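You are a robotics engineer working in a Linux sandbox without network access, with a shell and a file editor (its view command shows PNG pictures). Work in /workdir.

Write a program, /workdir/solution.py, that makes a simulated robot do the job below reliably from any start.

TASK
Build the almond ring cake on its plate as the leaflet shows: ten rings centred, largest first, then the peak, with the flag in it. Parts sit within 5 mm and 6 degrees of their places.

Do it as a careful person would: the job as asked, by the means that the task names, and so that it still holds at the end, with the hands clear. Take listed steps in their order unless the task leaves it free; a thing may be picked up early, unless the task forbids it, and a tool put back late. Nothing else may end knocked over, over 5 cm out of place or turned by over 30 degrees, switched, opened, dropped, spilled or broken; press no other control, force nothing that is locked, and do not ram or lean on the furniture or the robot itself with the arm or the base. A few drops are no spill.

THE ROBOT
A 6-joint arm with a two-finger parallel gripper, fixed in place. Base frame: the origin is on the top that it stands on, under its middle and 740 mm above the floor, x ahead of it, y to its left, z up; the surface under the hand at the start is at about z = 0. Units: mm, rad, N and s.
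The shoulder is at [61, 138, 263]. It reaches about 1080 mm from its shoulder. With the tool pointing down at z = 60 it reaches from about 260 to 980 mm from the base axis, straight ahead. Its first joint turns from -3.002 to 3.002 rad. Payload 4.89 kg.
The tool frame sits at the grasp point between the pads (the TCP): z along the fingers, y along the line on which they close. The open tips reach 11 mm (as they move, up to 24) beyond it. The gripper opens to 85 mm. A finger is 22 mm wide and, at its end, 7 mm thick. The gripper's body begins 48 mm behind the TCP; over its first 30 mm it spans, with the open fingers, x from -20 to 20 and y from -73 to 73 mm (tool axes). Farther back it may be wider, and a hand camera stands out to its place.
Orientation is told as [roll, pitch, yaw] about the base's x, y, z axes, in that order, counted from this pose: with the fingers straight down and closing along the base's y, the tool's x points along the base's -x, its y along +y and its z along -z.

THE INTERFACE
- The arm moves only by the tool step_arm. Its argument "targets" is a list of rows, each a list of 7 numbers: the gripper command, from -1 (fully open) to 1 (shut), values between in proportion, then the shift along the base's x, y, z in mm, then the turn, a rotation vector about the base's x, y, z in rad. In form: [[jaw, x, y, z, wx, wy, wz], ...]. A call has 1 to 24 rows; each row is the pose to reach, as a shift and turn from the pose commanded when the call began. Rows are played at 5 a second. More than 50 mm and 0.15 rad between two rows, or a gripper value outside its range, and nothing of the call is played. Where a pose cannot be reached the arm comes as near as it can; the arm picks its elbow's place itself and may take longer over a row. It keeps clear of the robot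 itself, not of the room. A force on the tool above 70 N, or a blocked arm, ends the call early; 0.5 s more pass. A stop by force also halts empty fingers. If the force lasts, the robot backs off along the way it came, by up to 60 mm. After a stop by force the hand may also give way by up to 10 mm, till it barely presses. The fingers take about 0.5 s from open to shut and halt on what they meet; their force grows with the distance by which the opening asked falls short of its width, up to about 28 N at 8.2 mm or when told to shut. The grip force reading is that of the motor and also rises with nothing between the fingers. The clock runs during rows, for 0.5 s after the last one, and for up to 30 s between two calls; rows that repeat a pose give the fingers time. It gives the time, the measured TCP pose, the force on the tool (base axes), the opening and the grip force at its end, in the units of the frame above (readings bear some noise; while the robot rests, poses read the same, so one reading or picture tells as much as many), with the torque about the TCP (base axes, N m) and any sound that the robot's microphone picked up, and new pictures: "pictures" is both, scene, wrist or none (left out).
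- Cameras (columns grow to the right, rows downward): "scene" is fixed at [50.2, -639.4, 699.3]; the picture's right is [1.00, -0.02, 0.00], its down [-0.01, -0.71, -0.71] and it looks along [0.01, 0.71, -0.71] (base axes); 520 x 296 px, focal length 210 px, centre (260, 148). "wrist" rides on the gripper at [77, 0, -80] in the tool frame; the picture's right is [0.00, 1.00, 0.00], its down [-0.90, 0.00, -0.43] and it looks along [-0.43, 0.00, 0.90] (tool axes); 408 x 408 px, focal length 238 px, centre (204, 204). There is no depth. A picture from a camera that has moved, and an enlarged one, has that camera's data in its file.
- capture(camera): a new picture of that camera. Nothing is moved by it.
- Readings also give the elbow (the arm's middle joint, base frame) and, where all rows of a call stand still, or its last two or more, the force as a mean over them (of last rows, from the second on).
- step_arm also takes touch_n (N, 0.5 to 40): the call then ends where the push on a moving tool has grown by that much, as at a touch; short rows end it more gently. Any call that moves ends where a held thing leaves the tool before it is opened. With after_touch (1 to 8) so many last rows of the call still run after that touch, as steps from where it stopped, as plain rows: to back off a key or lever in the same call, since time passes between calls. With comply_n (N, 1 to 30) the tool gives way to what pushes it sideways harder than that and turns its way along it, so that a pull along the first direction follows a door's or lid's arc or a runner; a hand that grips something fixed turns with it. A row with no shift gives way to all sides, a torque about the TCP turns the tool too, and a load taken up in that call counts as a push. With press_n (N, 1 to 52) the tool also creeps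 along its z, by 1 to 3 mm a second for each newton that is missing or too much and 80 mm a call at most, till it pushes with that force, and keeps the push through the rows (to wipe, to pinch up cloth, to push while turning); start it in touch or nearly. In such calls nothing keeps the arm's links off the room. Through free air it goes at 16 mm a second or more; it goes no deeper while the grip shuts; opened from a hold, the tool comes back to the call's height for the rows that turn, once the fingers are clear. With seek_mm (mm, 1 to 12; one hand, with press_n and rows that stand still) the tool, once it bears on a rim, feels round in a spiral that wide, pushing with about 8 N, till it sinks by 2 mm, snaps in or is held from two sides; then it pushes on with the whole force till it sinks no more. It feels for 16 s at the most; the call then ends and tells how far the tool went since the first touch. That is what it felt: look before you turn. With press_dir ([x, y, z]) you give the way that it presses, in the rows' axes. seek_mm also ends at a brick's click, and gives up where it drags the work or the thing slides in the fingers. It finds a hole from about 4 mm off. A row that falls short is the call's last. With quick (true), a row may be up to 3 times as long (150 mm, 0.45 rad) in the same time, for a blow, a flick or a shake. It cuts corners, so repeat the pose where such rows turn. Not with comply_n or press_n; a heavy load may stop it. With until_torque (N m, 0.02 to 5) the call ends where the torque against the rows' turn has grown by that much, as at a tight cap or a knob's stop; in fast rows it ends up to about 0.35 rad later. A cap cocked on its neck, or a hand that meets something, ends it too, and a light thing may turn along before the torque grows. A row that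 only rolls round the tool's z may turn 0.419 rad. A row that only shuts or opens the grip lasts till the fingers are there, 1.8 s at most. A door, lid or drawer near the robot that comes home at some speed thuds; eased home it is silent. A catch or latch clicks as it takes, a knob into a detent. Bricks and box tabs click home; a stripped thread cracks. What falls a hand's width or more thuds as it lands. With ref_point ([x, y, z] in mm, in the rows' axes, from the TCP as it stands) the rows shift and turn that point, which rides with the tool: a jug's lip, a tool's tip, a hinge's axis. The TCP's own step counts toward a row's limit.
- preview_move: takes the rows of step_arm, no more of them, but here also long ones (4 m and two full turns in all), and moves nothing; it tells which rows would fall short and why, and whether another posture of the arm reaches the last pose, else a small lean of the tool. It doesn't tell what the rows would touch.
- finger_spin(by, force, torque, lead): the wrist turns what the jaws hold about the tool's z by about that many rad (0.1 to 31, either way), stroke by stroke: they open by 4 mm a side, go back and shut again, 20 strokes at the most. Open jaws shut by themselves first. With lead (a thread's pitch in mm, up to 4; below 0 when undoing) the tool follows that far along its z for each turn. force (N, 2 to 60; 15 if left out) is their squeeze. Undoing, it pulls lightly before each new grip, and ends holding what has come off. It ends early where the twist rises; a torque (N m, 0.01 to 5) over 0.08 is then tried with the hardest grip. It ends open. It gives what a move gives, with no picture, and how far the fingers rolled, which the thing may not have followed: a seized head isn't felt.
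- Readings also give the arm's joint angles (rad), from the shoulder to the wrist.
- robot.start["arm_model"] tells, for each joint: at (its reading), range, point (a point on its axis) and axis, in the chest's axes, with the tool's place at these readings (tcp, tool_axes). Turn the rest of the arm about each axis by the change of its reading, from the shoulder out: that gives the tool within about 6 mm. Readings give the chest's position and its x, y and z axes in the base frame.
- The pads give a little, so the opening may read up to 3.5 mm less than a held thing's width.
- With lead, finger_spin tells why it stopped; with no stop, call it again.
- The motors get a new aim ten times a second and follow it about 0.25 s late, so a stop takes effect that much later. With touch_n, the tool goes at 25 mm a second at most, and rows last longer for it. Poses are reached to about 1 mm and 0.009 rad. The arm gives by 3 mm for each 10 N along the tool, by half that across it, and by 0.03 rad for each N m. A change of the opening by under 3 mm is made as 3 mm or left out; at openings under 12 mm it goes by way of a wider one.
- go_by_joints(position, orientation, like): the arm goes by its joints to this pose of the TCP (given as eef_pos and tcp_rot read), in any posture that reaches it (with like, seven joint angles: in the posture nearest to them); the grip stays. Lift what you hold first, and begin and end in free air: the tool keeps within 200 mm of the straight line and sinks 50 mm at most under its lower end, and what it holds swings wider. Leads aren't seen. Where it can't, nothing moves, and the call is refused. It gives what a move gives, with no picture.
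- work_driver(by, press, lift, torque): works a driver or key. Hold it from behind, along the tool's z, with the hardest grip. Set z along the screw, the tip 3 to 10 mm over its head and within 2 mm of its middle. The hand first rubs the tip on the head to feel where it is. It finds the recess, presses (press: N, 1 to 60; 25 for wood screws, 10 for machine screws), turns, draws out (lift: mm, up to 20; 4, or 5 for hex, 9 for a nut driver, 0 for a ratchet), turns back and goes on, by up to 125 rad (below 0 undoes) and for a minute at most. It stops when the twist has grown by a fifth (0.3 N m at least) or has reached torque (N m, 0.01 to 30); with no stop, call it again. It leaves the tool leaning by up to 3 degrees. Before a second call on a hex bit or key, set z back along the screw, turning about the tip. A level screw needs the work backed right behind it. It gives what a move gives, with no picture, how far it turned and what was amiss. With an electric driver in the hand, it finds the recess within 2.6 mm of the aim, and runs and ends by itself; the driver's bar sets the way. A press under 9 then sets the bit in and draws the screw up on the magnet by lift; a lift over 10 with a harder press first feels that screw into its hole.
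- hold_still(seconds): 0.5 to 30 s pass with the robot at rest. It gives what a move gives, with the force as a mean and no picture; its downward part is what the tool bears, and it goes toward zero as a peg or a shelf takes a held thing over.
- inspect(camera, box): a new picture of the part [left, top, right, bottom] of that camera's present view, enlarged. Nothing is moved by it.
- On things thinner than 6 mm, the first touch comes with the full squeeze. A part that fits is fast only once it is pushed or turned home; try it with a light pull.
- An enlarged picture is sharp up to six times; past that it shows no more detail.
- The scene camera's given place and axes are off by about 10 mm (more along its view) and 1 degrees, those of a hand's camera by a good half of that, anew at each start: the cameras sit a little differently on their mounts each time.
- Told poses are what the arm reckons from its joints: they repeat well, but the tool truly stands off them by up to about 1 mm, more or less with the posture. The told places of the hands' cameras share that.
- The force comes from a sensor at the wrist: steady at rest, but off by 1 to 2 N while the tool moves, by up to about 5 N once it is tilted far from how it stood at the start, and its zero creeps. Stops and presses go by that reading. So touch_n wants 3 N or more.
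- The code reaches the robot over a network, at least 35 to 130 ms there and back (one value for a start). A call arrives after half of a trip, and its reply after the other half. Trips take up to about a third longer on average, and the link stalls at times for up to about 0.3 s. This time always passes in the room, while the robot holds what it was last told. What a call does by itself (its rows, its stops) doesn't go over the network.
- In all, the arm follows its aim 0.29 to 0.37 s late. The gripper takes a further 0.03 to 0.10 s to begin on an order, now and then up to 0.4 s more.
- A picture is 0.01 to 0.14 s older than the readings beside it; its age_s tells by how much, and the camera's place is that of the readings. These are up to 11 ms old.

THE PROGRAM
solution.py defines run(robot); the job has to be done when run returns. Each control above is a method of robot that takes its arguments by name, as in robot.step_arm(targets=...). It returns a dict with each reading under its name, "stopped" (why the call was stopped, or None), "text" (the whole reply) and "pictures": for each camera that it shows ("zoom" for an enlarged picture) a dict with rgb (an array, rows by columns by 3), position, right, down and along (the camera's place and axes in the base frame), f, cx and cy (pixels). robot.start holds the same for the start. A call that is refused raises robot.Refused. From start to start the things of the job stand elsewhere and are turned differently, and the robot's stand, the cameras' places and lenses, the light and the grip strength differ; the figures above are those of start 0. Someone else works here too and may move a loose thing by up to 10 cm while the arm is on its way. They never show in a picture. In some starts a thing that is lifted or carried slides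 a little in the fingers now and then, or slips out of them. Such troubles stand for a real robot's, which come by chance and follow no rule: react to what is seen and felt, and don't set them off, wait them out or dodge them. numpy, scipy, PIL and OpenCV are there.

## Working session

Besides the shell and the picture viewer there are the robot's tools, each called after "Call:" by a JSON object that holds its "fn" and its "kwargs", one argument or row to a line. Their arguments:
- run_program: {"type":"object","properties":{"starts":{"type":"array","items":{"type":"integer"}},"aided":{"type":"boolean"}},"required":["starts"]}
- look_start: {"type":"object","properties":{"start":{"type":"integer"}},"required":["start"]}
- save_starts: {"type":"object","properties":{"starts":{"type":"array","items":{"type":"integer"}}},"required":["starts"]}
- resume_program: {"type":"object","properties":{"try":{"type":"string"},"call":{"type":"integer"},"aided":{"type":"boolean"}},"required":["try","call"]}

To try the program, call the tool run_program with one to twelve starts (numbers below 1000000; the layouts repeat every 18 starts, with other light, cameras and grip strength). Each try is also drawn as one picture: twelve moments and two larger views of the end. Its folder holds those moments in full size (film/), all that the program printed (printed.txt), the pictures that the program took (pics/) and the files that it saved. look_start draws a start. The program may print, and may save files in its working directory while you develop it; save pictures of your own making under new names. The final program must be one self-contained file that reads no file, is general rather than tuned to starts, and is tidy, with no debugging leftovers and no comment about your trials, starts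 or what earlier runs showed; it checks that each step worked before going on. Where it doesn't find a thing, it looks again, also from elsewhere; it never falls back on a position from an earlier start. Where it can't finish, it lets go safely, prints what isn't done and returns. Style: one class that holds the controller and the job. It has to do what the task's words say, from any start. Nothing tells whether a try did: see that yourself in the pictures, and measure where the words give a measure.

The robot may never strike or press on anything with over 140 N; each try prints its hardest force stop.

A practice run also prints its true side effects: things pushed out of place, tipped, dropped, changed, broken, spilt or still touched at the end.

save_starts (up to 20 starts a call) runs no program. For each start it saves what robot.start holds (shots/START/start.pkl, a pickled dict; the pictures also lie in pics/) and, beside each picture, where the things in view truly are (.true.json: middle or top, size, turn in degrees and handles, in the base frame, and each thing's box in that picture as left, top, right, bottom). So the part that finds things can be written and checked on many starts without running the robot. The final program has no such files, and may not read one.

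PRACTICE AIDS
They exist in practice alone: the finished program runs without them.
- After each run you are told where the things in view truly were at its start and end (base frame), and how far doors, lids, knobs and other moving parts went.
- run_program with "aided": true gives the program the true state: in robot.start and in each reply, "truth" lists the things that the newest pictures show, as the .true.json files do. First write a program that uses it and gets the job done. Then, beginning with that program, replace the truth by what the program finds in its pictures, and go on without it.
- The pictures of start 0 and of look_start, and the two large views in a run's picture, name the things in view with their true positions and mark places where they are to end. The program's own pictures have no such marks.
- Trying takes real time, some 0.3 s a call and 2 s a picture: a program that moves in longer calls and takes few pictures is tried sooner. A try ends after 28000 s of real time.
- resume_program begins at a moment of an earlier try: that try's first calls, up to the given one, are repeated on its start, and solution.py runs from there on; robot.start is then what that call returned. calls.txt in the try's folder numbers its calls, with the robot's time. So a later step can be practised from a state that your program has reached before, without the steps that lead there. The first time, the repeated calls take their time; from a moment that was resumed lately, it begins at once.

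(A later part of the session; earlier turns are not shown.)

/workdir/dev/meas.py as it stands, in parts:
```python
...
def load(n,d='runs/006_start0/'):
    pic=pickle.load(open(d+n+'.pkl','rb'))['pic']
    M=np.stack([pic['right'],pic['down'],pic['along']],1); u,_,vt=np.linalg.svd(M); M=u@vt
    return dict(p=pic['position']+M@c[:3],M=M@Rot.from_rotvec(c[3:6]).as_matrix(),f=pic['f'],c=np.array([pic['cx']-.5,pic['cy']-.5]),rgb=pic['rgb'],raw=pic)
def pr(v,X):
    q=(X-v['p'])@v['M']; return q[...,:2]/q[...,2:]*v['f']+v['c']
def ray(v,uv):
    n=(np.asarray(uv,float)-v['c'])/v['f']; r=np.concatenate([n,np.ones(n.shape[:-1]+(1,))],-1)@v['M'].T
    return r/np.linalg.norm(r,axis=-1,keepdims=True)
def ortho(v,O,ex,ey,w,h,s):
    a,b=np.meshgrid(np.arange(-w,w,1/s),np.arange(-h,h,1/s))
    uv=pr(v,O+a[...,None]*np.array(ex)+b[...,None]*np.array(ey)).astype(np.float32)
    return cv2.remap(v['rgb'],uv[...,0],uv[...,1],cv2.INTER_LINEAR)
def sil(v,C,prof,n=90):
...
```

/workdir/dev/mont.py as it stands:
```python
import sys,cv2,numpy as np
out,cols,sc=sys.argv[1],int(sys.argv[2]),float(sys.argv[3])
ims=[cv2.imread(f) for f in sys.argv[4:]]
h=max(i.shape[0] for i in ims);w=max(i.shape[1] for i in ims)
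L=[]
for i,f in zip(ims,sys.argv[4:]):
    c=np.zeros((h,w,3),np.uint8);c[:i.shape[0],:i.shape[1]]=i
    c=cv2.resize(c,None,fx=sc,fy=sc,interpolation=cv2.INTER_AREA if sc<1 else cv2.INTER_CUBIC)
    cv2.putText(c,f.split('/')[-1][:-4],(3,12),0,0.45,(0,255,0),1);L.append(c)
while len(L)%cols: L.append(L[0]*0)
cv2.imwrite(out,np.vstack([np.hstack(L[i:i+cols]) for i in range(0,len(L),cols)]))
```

View /workdir/dev/m.png

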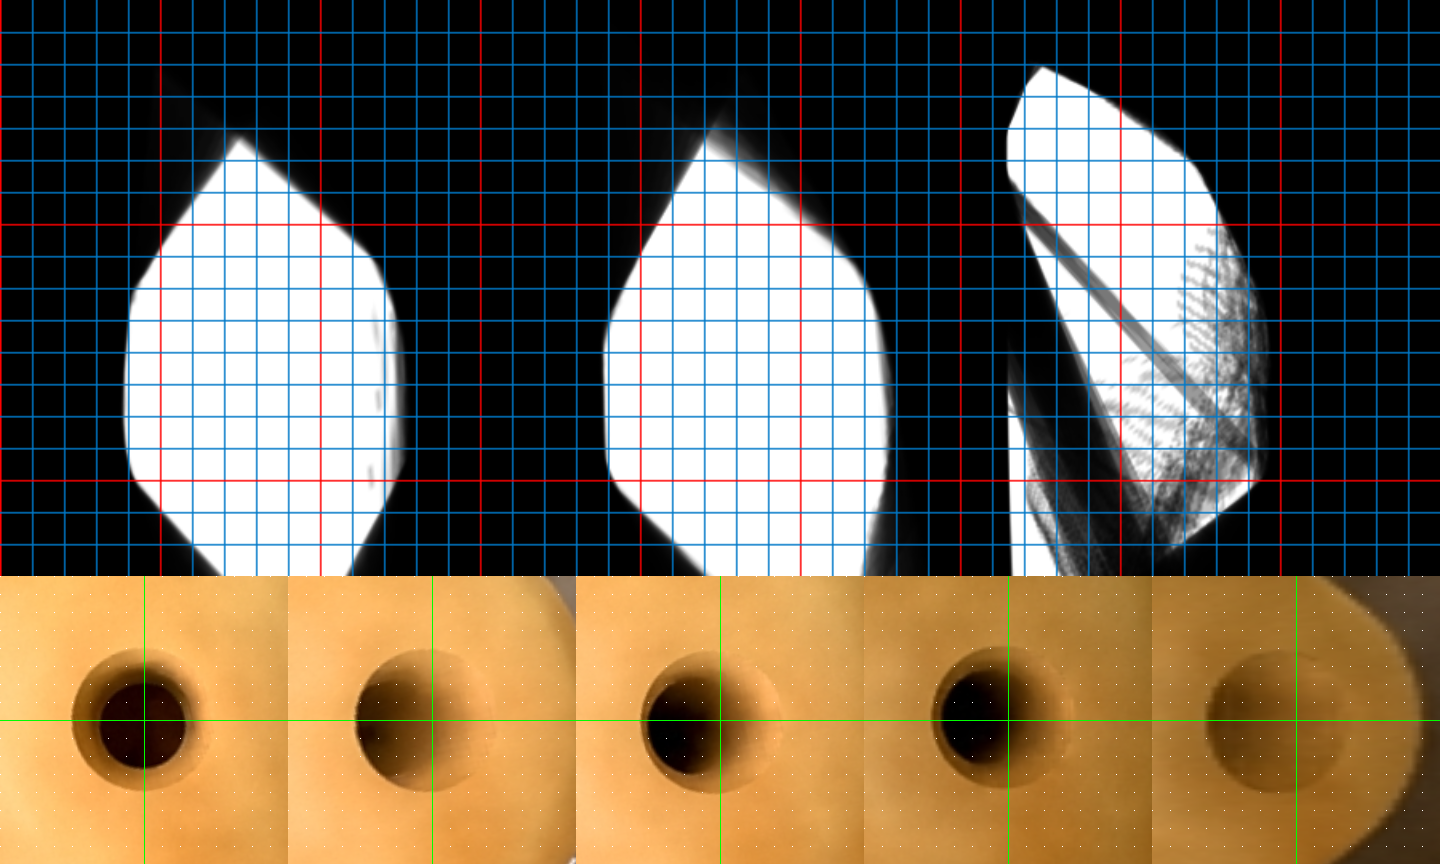

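```bash
cd /workdir; cat > dev/sup.py <<'E'
import sys; sys.path.insert(0,'dev')
from meas import *
RP=np.array([(-16.6,0),(-17.3,2),(-17.3,9),(-16.6,11.7),(-15,14.5),(-12,16),(-5,16),(-2,14),(-0.8,11),(-0.3,7),(-0.3,2),(-1,0)])
PP=np.array([(0,0),(18.3,0),(19,3),(18.8,9),(17,15),(14.5,19.5),(9,23.5),(4,25),(0,25)])
def data(V,C,prof,sides):
    out=[];s=np.arange(-2.5,2.51,.05)
    for v in V:
        im=v['rgb'].astype(float); F=im[...,0]-im[...,2]
        for k,(X,N) in enumerate(sil(v,np.array(C),prof,360)):
            if k not in sides: continue
            uv=pr(v,X[:,None]+N[:,None]*s[None,:,None]); pf=mc(F,[uv[...,1],uv[...,0]],order=1,cval=np.nan); B=mc(im[...,2],[uv[...,1],uv[...,0]],order=1)
            ok=np.isfinite(pf).all(1)&(B.max(1)<115)
            g=-g1(np.nan_to_num(pf),4,axis=1,order=1); i=g.argmax(1)
            e=(X-C)*[1,1,0]; e/=np.linalg.norm(e,axis=1,keepdims=True)+1e-9
            th=np.linspace(0,2*np.pi,360,endpoint=False); e=np.stack([np.cos(th),np.sin(th),0*th],1)
            a=np.degrees(np.arctan2(N[:,2],(N*e).sum(1)))%360
            out+=list(zip(a[ok],s[i][ok]))
    return np.array(out)
def tab(d,nm):
    print(nm,' '.join(f"{a}:{np.median(d[m,1]):.2f}" for a in range(0,360,10) if (m:=abs((d[:,0]-a+180)%360-180)<5).sum()>8))
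tab(data([load('r69'+k+'z') for k in 'ABC'],[397.25,-191.7,8.3],RP+[35,0],(0,1)),'69')
tab(data([load('r109'+k+'z') for k in 'ABC'],[554.27,-283.82,8.3],RP+[55,0],(0,1)),'109')
tab(data([load(k,'runs/003_start0/') for k in ('ring2','ring3')],[407.2,-377,8.3],RP+[70,0],(0,1)),'139')
tab(data([load(k,'runs/003_start0/') for k in ('flag',)],[724.2,81,8.3],RP+[25,0],(0,1)),'48')
pk=[load('peak'+k+'z') for k in 'ABC']+[load(n,'runs/003_start0/') for n in ('peakz','peak2z')]
tab(data(pk,[839.8,221.,8.3],PP,(0,)),'peak')
E
python3 dev/sup.py; cd runs/006_start0; python3 ../../dev/mont.py ../../dev/m.png 2 2.2 leafC.png leafE.png
```

```text
69 10:0.45 20:-0.00 40:-0.25 50:-0.38 140:-0.35 150:-0.25 160:-0.30 170:-0.20 180:-0.15 190:0.10 200:0.25 210:0.15 220:0.05 330:0.55 340:0.65
109 10:0.55 20:0.20 30:-0.10 40:-0.45 50:-0.60 150:-0.55 160:-0.60 170:-0.30 180:-0.10 190:0.05 200:0.30 210:0.35 220:0.30 230:0.30
139 20:0.02 30:-0.25 40:-0.45 50:-0.30 60:-0.70 70:-0.85 150:-0.55 160:-0.45 170:0.15 180:0.25 190:0.35 200:0.50 210:0.30 220:0.10 230:0.55 240:0.50 340:0.90
48 0:0.40 20:-0.23 30:-1.05 40:-0.35 150:0.05 160:-0.05 170:0.10 180:0.05 190:-0.15 200:0.70 210:0.55 220:0.55 330:0.80 340:-0.00 350:0.37
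peak 0:-0.05 10:0.65 20:0.35 30:0.25 40:0.40 50:0.35 60:0.25 70:0.30 310:0.35 320:0.40 330:0.55 340:0.57 350:0.47
```

View /workdir/dev/m.png

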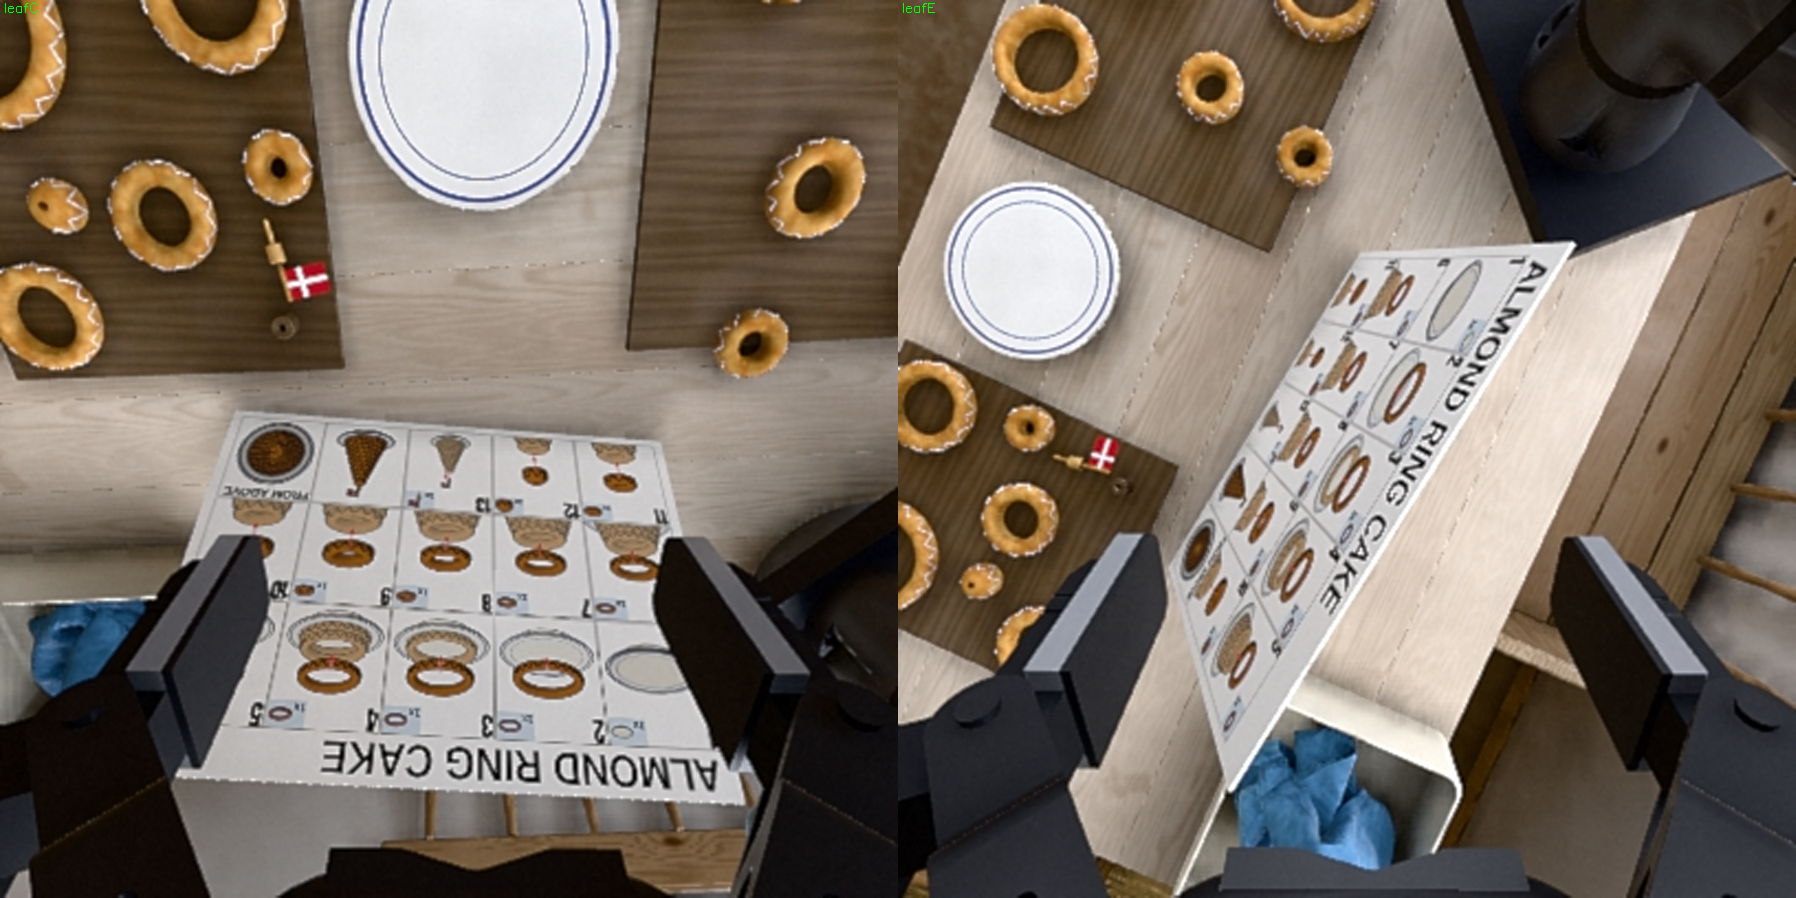

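```bash
cd /workdir; cat > dev/leaf.py <<'E'
import sys; sys.path.insert(0,'dev')
from meas import *
C,E_=load('leafC'),load('leafE')
def tri(L):
    A=np.zeros((3,3));b=np.zeros(3)
    for v,uv in L:
        r=ray(v,uv);Pm=np.eye(3)-np.outer(r,r);A+=Pm;b+=Pm@v['p']
    return np.linalg.solve(A,b)
f=lambda x,y:(np.array([x,y])+.5)/2.2-.5
y=np.radians(37);ex=np.array([np.cos(y),np.sin(y),0]);ey=np.array([-np.sin(y),np.cos(y),0]);O=np.array([414,235,0.])
loc=lambda X:np.round([(X-O)@ex,(X-O)@ey,X[2]],1)
print(loc(tri([(C,f(661,441)),(E_,f(462,254))])),loc(tri([(C,f(745,803)),(E_,f(677,242))])))
r=ray(C,f(236,411));print(loc(C['p']-r*C['p'][2]/r[2]))
r=ray(E_,f(330,788));print(loc(E_['p']+r*(265-E_['p'][2])/r[2]))
lean=np.radians(20)
up=ey*np.sin(lean)+np.array([0,0,np.cos(lean)])
ims=[ortho(v,O-ey*96+up*141,ex,-up,225,155,1.6) for v in (C,load('leafD'),load('leaf','runs/003_start0/'),load('leafB'))]
cv2.imwrite('dev/m.png',np.vstack([np.hstack(ims[:2]),np.hstack(ims[2:])])[...,::-1])
E
python3 dev/leaf.py
```

```text
[-209.   -97.8    5.7] [-211.9   53.   264.6]
[211.7 -92.9   0. ]
[208.9  52.5 265. ]
```

View /workdir/dev/m.png

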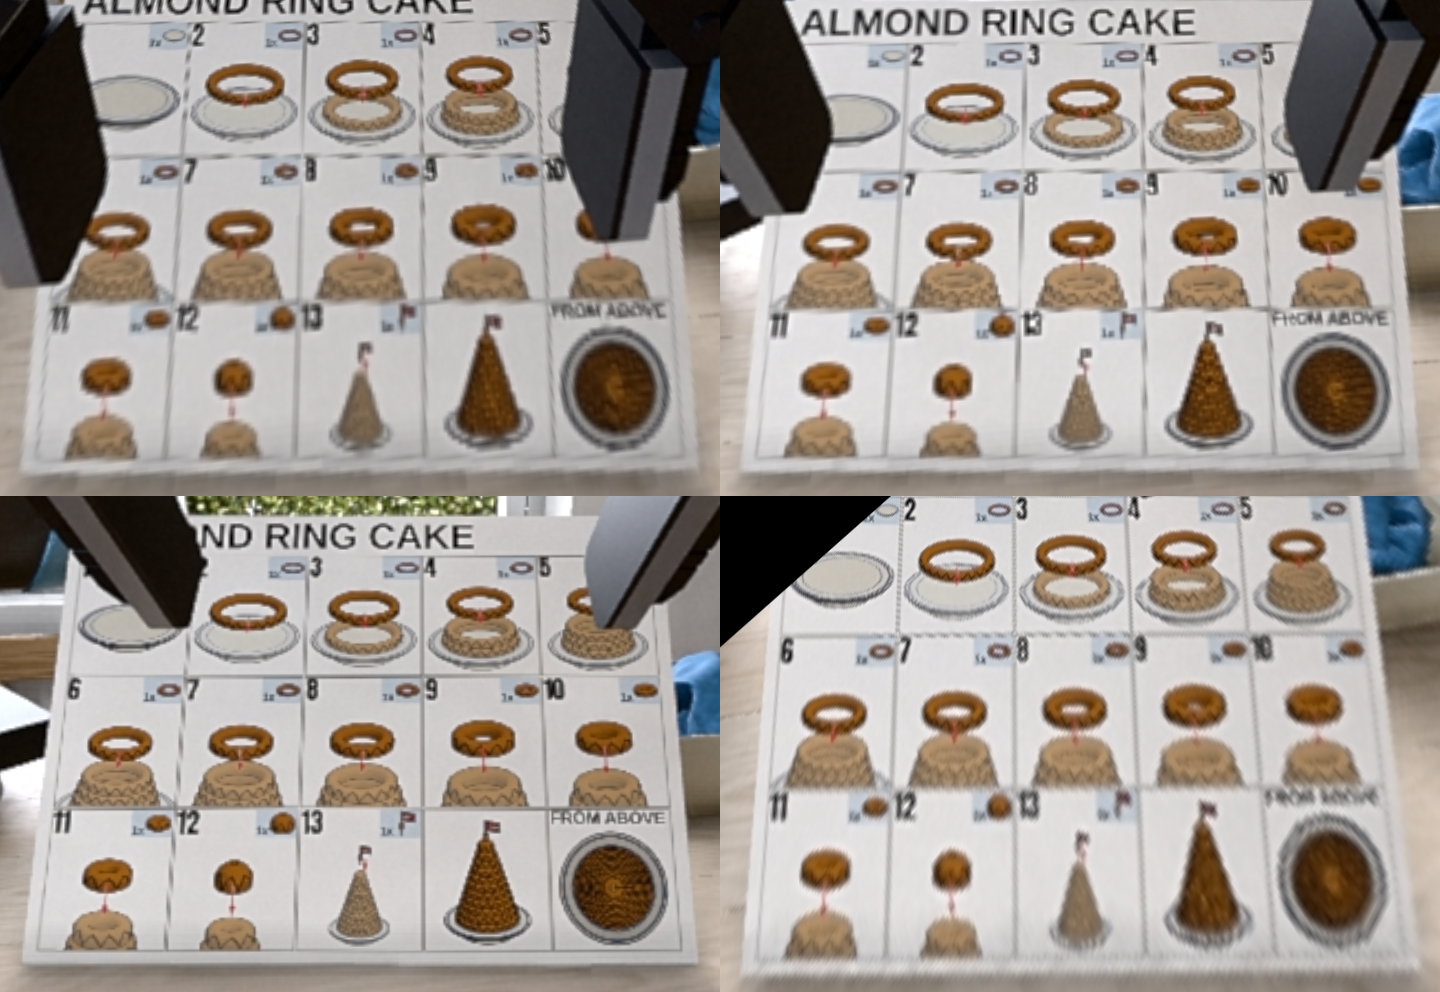

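```bash
mkdir -p /workdir/src; cd /workdir; cat > src/a_head.py <<'E'
"""Builds the almond ring cake: ten rings on the plate, largest first, then the peak and the flag.

All parts are found with the hand camera by fitting their outlines to the pictures. The camera's
mount is calibrated on the plate's blue line. Poses are 4 x 4 matrices; units are mm, rad and N.
"""
import itertools
from types import SimpleNamespace as Record

import cv2
import numpy as np
from scipy import ndimage
from scipy.spatial.transform import Rotation

UP = np.array([0.0, 0.0, 1.0])
TOOL_DOWN = np.diag([-1.0, 1.0, -1.0, 1.0])
FULLY_OPEN = 85.0
CAMERA_AT = np.array([77.0, 0.0, -80.0])
CLEAR_SIGHT = np.array([-0.18, 0.0, 0.984])     # middle of the view that the fingers leave free
BAKED, RED, BLUE = range(3)                     # colour channels

# Round parts have their origin in the middle of their underside; profiles are (radius, height).
BOARD_TOP = 8.0
PLATE_RADIUS, PLATE_TOP, PLATE_LINE = 95.0, 30.0, (85.6, 89.2)
RING_RADII = range(70, 20, -5)
RING_WALL, RING_HEIGHT = 17.0, 16.0
RING_PROFILE = np.array([(-17, 0), (-17.2, 8.5), (-15.2, 13.4), (-11, 16), (-6, 16), (-2.2, 13.5),
                         (0, 9), (-0.2, 0)])
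PEAK_PROFILE = np.array([(18.9, 0), (19, 10), (17.4, 15.3), (14.8, 19.8), (9.2, 23.8), (4, 25)])
PEAK_BORE = 2.6

# The flag has its origin in its bead, z up the pole and x along the cloth.
BEAD_RADIUS, BEAD_HALF, POLE_RADIUS, PIN_END, POLE_END = 6.5, 7.0, 2.0, -26.0, 40.0
CLOTH_X, CLOTH_Z = (2.0, 12.0, 16.3, 34.4), (14.5, 24.3, 28.6, 38.5)
HOLDER_RADIUS, HOLDER_TOP = 10.0, 28.0

# The leaflet has its origin in the middle of its foot edge, x to the reader's right, y behind it.
LEAFLET_HALF, LEAFLET_LENGTH, LEAFLET_DEPTH, LEAFLET_LEAN = 210.0, 305.0, 193.0, np.radians(30)


def unit(v):
    return v / (np.linalg.norm(v, axis=-1, keepdims=True) + 1e-12)


def wrap(angle):
    return (angle + np.pi) % (2 * np.pi) - np.pi


def pose(position=(0, 0, 0), turn=(0, 0, 0)):
    """The pose at a position, turned by a rotation vector."""
    result = np.eye(4)
    result[:3, :3] = cv2.Rodrigues(np.array(turn, float))[0]
    result[:3, 3] = position
    return result


def spin(yaw=0.0, pitch=0.0, roll=0.0):
    return pose(turn=(0, 0, yaw)) @ pose(turn=(0, pitch, 0)) @ pose(turn=(roll, 0, 0))


def carry_over(frame, points):
    """Points of a frame, told in the frame's parent."""
    return np.asarray(points, float) @ frame[:3, :3].T + frame[:3, 3]


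def local(frame, points):
    return (np.asarray(points, float) - frame[:3, 3]) @ frame[:3, :3]


def tilt_of(frame):
    return np.arccos(np.clip(frame[2, 2], -1, 1))


def righted(frame):
    """The frame after the least turn about its origin that sets its z upright."""
    result = pose(turn=unit(np.cross(frame[:3, 2], UP)) * tilt_of(frame)) @ frame
    result[:3, 3] = frame[:3, 3]
    return result


def spokes(count):
    angles = np.linspace(0, 2 * np.pi, count, endpoint=False)
    return np.stack([np.cos(angles), np.sin(angles), np.zeros(count)], 1)


def grid(xs, ys, zs):
    return np.array(list(itertools.product(xs, ys, zs)), float)


def balls(centres, radius):
    return np.column_stack([centres, np.full(len(centres), radius)])


def tip_reach(opening):
    """How far the finger tips reach beyond the TCP; they swing forward as they close."""
    return np.sqrt(57.0 ** 2 - (opening / 2 - 6) ** 2) - 32.8


def make_part(kind, radius=0.0):
    """A part with its profile and the balls (x, y, z, radius) that fill it."""
    profile = None
    if kind == "ring":
        profile = RING_PROFILE + (radius, 0)
        body = balls(spokes(int(radius * 0.7)) * (radius - 8.5) + 8 * UP, 8.5)
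    elif kind == "peak":
        profile = PEAK_PROFILE
        body = np.vstack([balls(spokes(10) * 11 + 8 * UP, 8), balls([15 * UP], 10)])
    elif kind == "flag":
        body = np.vstack([balls(grid([0], [0], np.linspace(-24, 38, 16)), 2), balls([0 * UP], 6.5),
                          balls(grid(np.linspace(4, 33, 8), [0], np.linspace(15.5, 37.5, 6)), 1)])
    else:
        profile, body = np.array([(radius, -PLATE_TOP), (radius, 0)]), None
    name = f"{2 * radius} mm ring" if kind == "ring" else kind
    return Record(kind=kind, name=name, radius=radius, profile=profile, body=body, pose=None)


def round_outline(part, eye):
    """The silhouette of a ring or the peak: points and outward normals, in the part's frame."""
    radial = spokes(96 if part.radius > 40 else 72)
    slope = np.arctan2(part.profile[:, 0] - (radial @ eye)[:, None], eye[2] - part.profile[:, 1])
    sides = [(slope.argmax(1), 1)] + [(slope.argmin(1), -1)] * (part.kind == "ring")
    points, normals = [], []
    for corner, sign in sides:
        angle = slope[np.arange(len(radial)), corner][:, None]
        points.append(radial * part.profile[corner, :1] + UP * part.profile[corner, 1:])
        normals.append(sign * (radial * np.cos(angle) + UP * np.sin(angle)))
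    points, normals = np.vstack(points), np.vstack(normals)
    sight = unit(points - eye)
    depths = np.linspace(-45, 45, 46)[:, None]
    probes = (points + 0.7 * normals)[:, None] + sight[:, None] * depths
    hidden = (round_distance(part, probes, exact=True) < 0).any(1)
    points, normals = points[~hidden], normals[~hidden]
    if part.kind == "peak" and unit(eye)[2] > 0.96:
        points = np.vstack([points, spokes(32) * PEAK_BORE + 23.5 * UP])
        normals = np.vstack([normals, -spokes(32)])
    return points, normals, np.full(len(points), BAKED)


def round_distance(part, points, exact=False):
    """Distance of points from a round part, below zero inside; without exact, corners are square."""
    radius, height = np.hypot(points[..., 0], points[..., 1]), points[..., 2]
    outer, inner = part.radius, part.radius - RING_WALL if part.kind == "ring" else -part.radius
    if exact and part.kind == "ring":
        outer = np.interp(height, part.profile[:3:-1, 1], part.profile[:3:-1, 0])
        inner = np.interp(height, part.profile[:4, 1], part.profile[:4, 0])
    elif exact:
        outer = np.interp(height, part.profile[:, 1], part.profile[:, 0])
    across = np.maximum(radius - outer, inner - radius)
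    along = np.maximum(height - part.profile[:, 1].max(), part.profile[:, 1].min() - height)
    outside = np.hypot(np.maximum(across, 0), np.maximum(along, 0))
    return outside + np.minimum(np.maximum(across, along), 0)


def edge_normals(points, tangents, outward, eye):
    normals = unit(np.cross(tangents, points - eye))
    return normals * np.sign((normals * outward).sum(-1, keepdims=True))


def plate_outline(eye):
    """Both borders of the plate's broad blue line."""
    radial = np.vstack([spokes(90)] * 2)
    points = radial * np.repeat(PLATE_LINE, 90)[:, None]
    outward = radial * np.repeat([-1, 1], 90)[:, None]
    return points, edge_normals(points, np.cross(UP, radial), outward, eye), np.full(180, BLUE)


def flag_outline(eye):
    """The sides and ends of pin, bead and pole, and the borders of the cloth's red fields."""
    side = unit(np.cross(UP, eye))
    pieces = []
    for radius, low, high in ((POLE_RADIUS, PIN_END + 4, -BEAD_HALF - 2),
                              (BEAD_RADIUS, 1 - BEAD_HALF, BEAD_HALF - 1),
                              (POLE_RADIUS, BEAD_HALF + 2, POLE_END - 1)):
        for sign in (-1, 1):
            points = np.outer(np.linspace(low, high, 10), UP) + sign * radius * side
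            pieces.append((points, UP, sign * side, BAKED))
    pieces.append((PIN_END * UP + np.outer([-0.4, 0, 0.4], side), side, -UP, BAKED))
    across = np.array([1.0, 0.0, 0.0])
    for (x0, x1), (z0, z1) in itertools.product(np.reshape(CLOTH_X, (2, 2)), np.reshape(CLOTH_Z, (2, 2))):
        xs, zs = np.arange(x0 + 2, x1 - 1, 2.5), np.linspace(z0 + 1.5, z1 - 1.5, 4)
        pieces += [(grid(xs, [0], [z0]), across, -UP, RED), (grid(xs, [0], [z1]), across, UP, RED),
                   (grid([x1], [0], zs), UP, across, RED)]
        if x0 > POLE_RADIUS:
            pieces.append((grid([x0], [0], zs), UP, -across, RED))
    points = np.vstack([piece[0] for piece in pieces])
    normals = np.vstack([edge_normals(*piece[:3], eye) for piece in pieces])
    channels = np.concatenate([np.full(len(piece[0]), piece[3]) for piece in pieces])
    probes = points[:, None] + unit(points - eye)[:, None] * np.linspace(-30, 30, 41)[:, None]
    hidden = ((np.hypot(probes[..., 0], probes[..., 1]) < BEAD_RADIUS - 0.5)
              & (abs(probes[..., 2]) < BEAD_HALF + 0.5)).any(1)
    if abs(unit(eye - 26 * UP)[1]) < 0.2:
        hidden |= channels == RED
    return points[~hidden], normals[~hidden], channels[~hidden]


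def outline(part, eye):
    if part.kind == "plate":
        return plate_outline(eye)
    return flag_outline(eye) if part.kind == "flag" else round_outline(part, eye)


def sample(image, pixels):
    """An image's values at pixel places of any shape; zero outside it."""
    flat = np.clip(pixels.reshape(-1, pixels.shape[-2], 2), -9, 9999).astype(np.float32)
    values = cv2.remap(image, flat, None, cv2.INTER_LINEAR)
    return values.reshape(pixels.shape[:-1] + image.shape[2:])


def hand_boxes(opening):
    """Point sets in the tool frame whose hulls cover the fingers and their links."""
    gap, tip = opening / 2, tip_reach(opening)
    finger = [grid((-12, 12), (gap - 0.8, gap + 8), (tip + 0.5, tip - 40)),
              np.vstack([grid((-10, 10), (gap, gap + 13), [tip - 8]),
                         grid((-15, 15), (gap - 2, gap + 18), (tip - 36, tip - 60))]),
              np.vstack([grid((-19, 19), (gap - 2, gap + 34), [tip - 42]),
                         grid((-19, 19), (min(gap - 2, 22), 73), [-60])])]
    return finger + [box * (1, -1, 1) for box in finger] + [grid((-33, 33), (-35, 35), (-52, -62))]


E
cat > dev/t_mask.py <<'E'
import sys; sys.path.insert(0,'dev'); sys.path.insert(0,'src')
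import meas, pickle, cv2, numpy as np
from a_head import *
out=[]
for d,n,w in (('004','fing85',85),('004','fing55',55),('004','fing40',40),('004','fing13',13),('005','held3139',17.3),('004','fing0',0)):
    v=meas.load(n,f'runs/{d}_start0/'); raw=v['raw']
    M=np.stack([raw['right'],raw['down'],raw['along']],1); Ct=np.stack([[0,1,0],[-0.9032,0,-0.4292],[-0.4292,0,0.9032]],1)
    R=M@Ct.T; p=raw['position']-R@CAMERA_AT
    im=(255*(v['rgb']/255.)**0.6).astype(np.uint8); im=cv2.resize(im,None,fx=1.5,fy=1.5)
    for b in hand_boxes(w):
        uv=meas.pr(v,b@R.T+p)*1.5
        cv2.polylines(im,[cv2.convexHull(uv.astype(np.int32))],True,(0,255,0),1)
    out.append(im[290:])
cv2.imwrite('dev/m.png',np.vstack([np.hstack(out[i:i+2]) for i in (0,2,4)])[...,::-1])
E
python3 dev/t_mask.py
cat > dev/leaf2.py <<'E'
import sys; sys.path.insert(0,'dev')
from meas import *
y=np.radians(37);ex=np.array([np.cos(y),np.sin(y),0]);ey=np.array([-np.sin(y),np.cos(y),0]);O=np.array([414,235,0.])
lean=np.radians(30)
up=ey*np.sin(lean)+np.array([0,0,np.cos(lean)])
ims=[ortho(v,O-ey*100+up*150,ex,-up,220,160,1.8) for v in (load('leafC'),load('leaf','runs/003_start0/'))]
for im in ims:
    for x in range(-200,201,50): cv2.line(im,(int((x+220)*1.8),0),(int((x+220)*1.8),600),(0,255,0) if x else (255,0,0),1)
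    for s in range(0,301,50): cv2.line(im,(0,int((310-s)*1.8)),(900,int((310-s)*1.8)),(0,255,0),1)
cv2.imwrite('dev/m2.png',np.hstack(ims)[...,::-1])
E
python3 dev/leaf2.py
```

```text
(no output)
```

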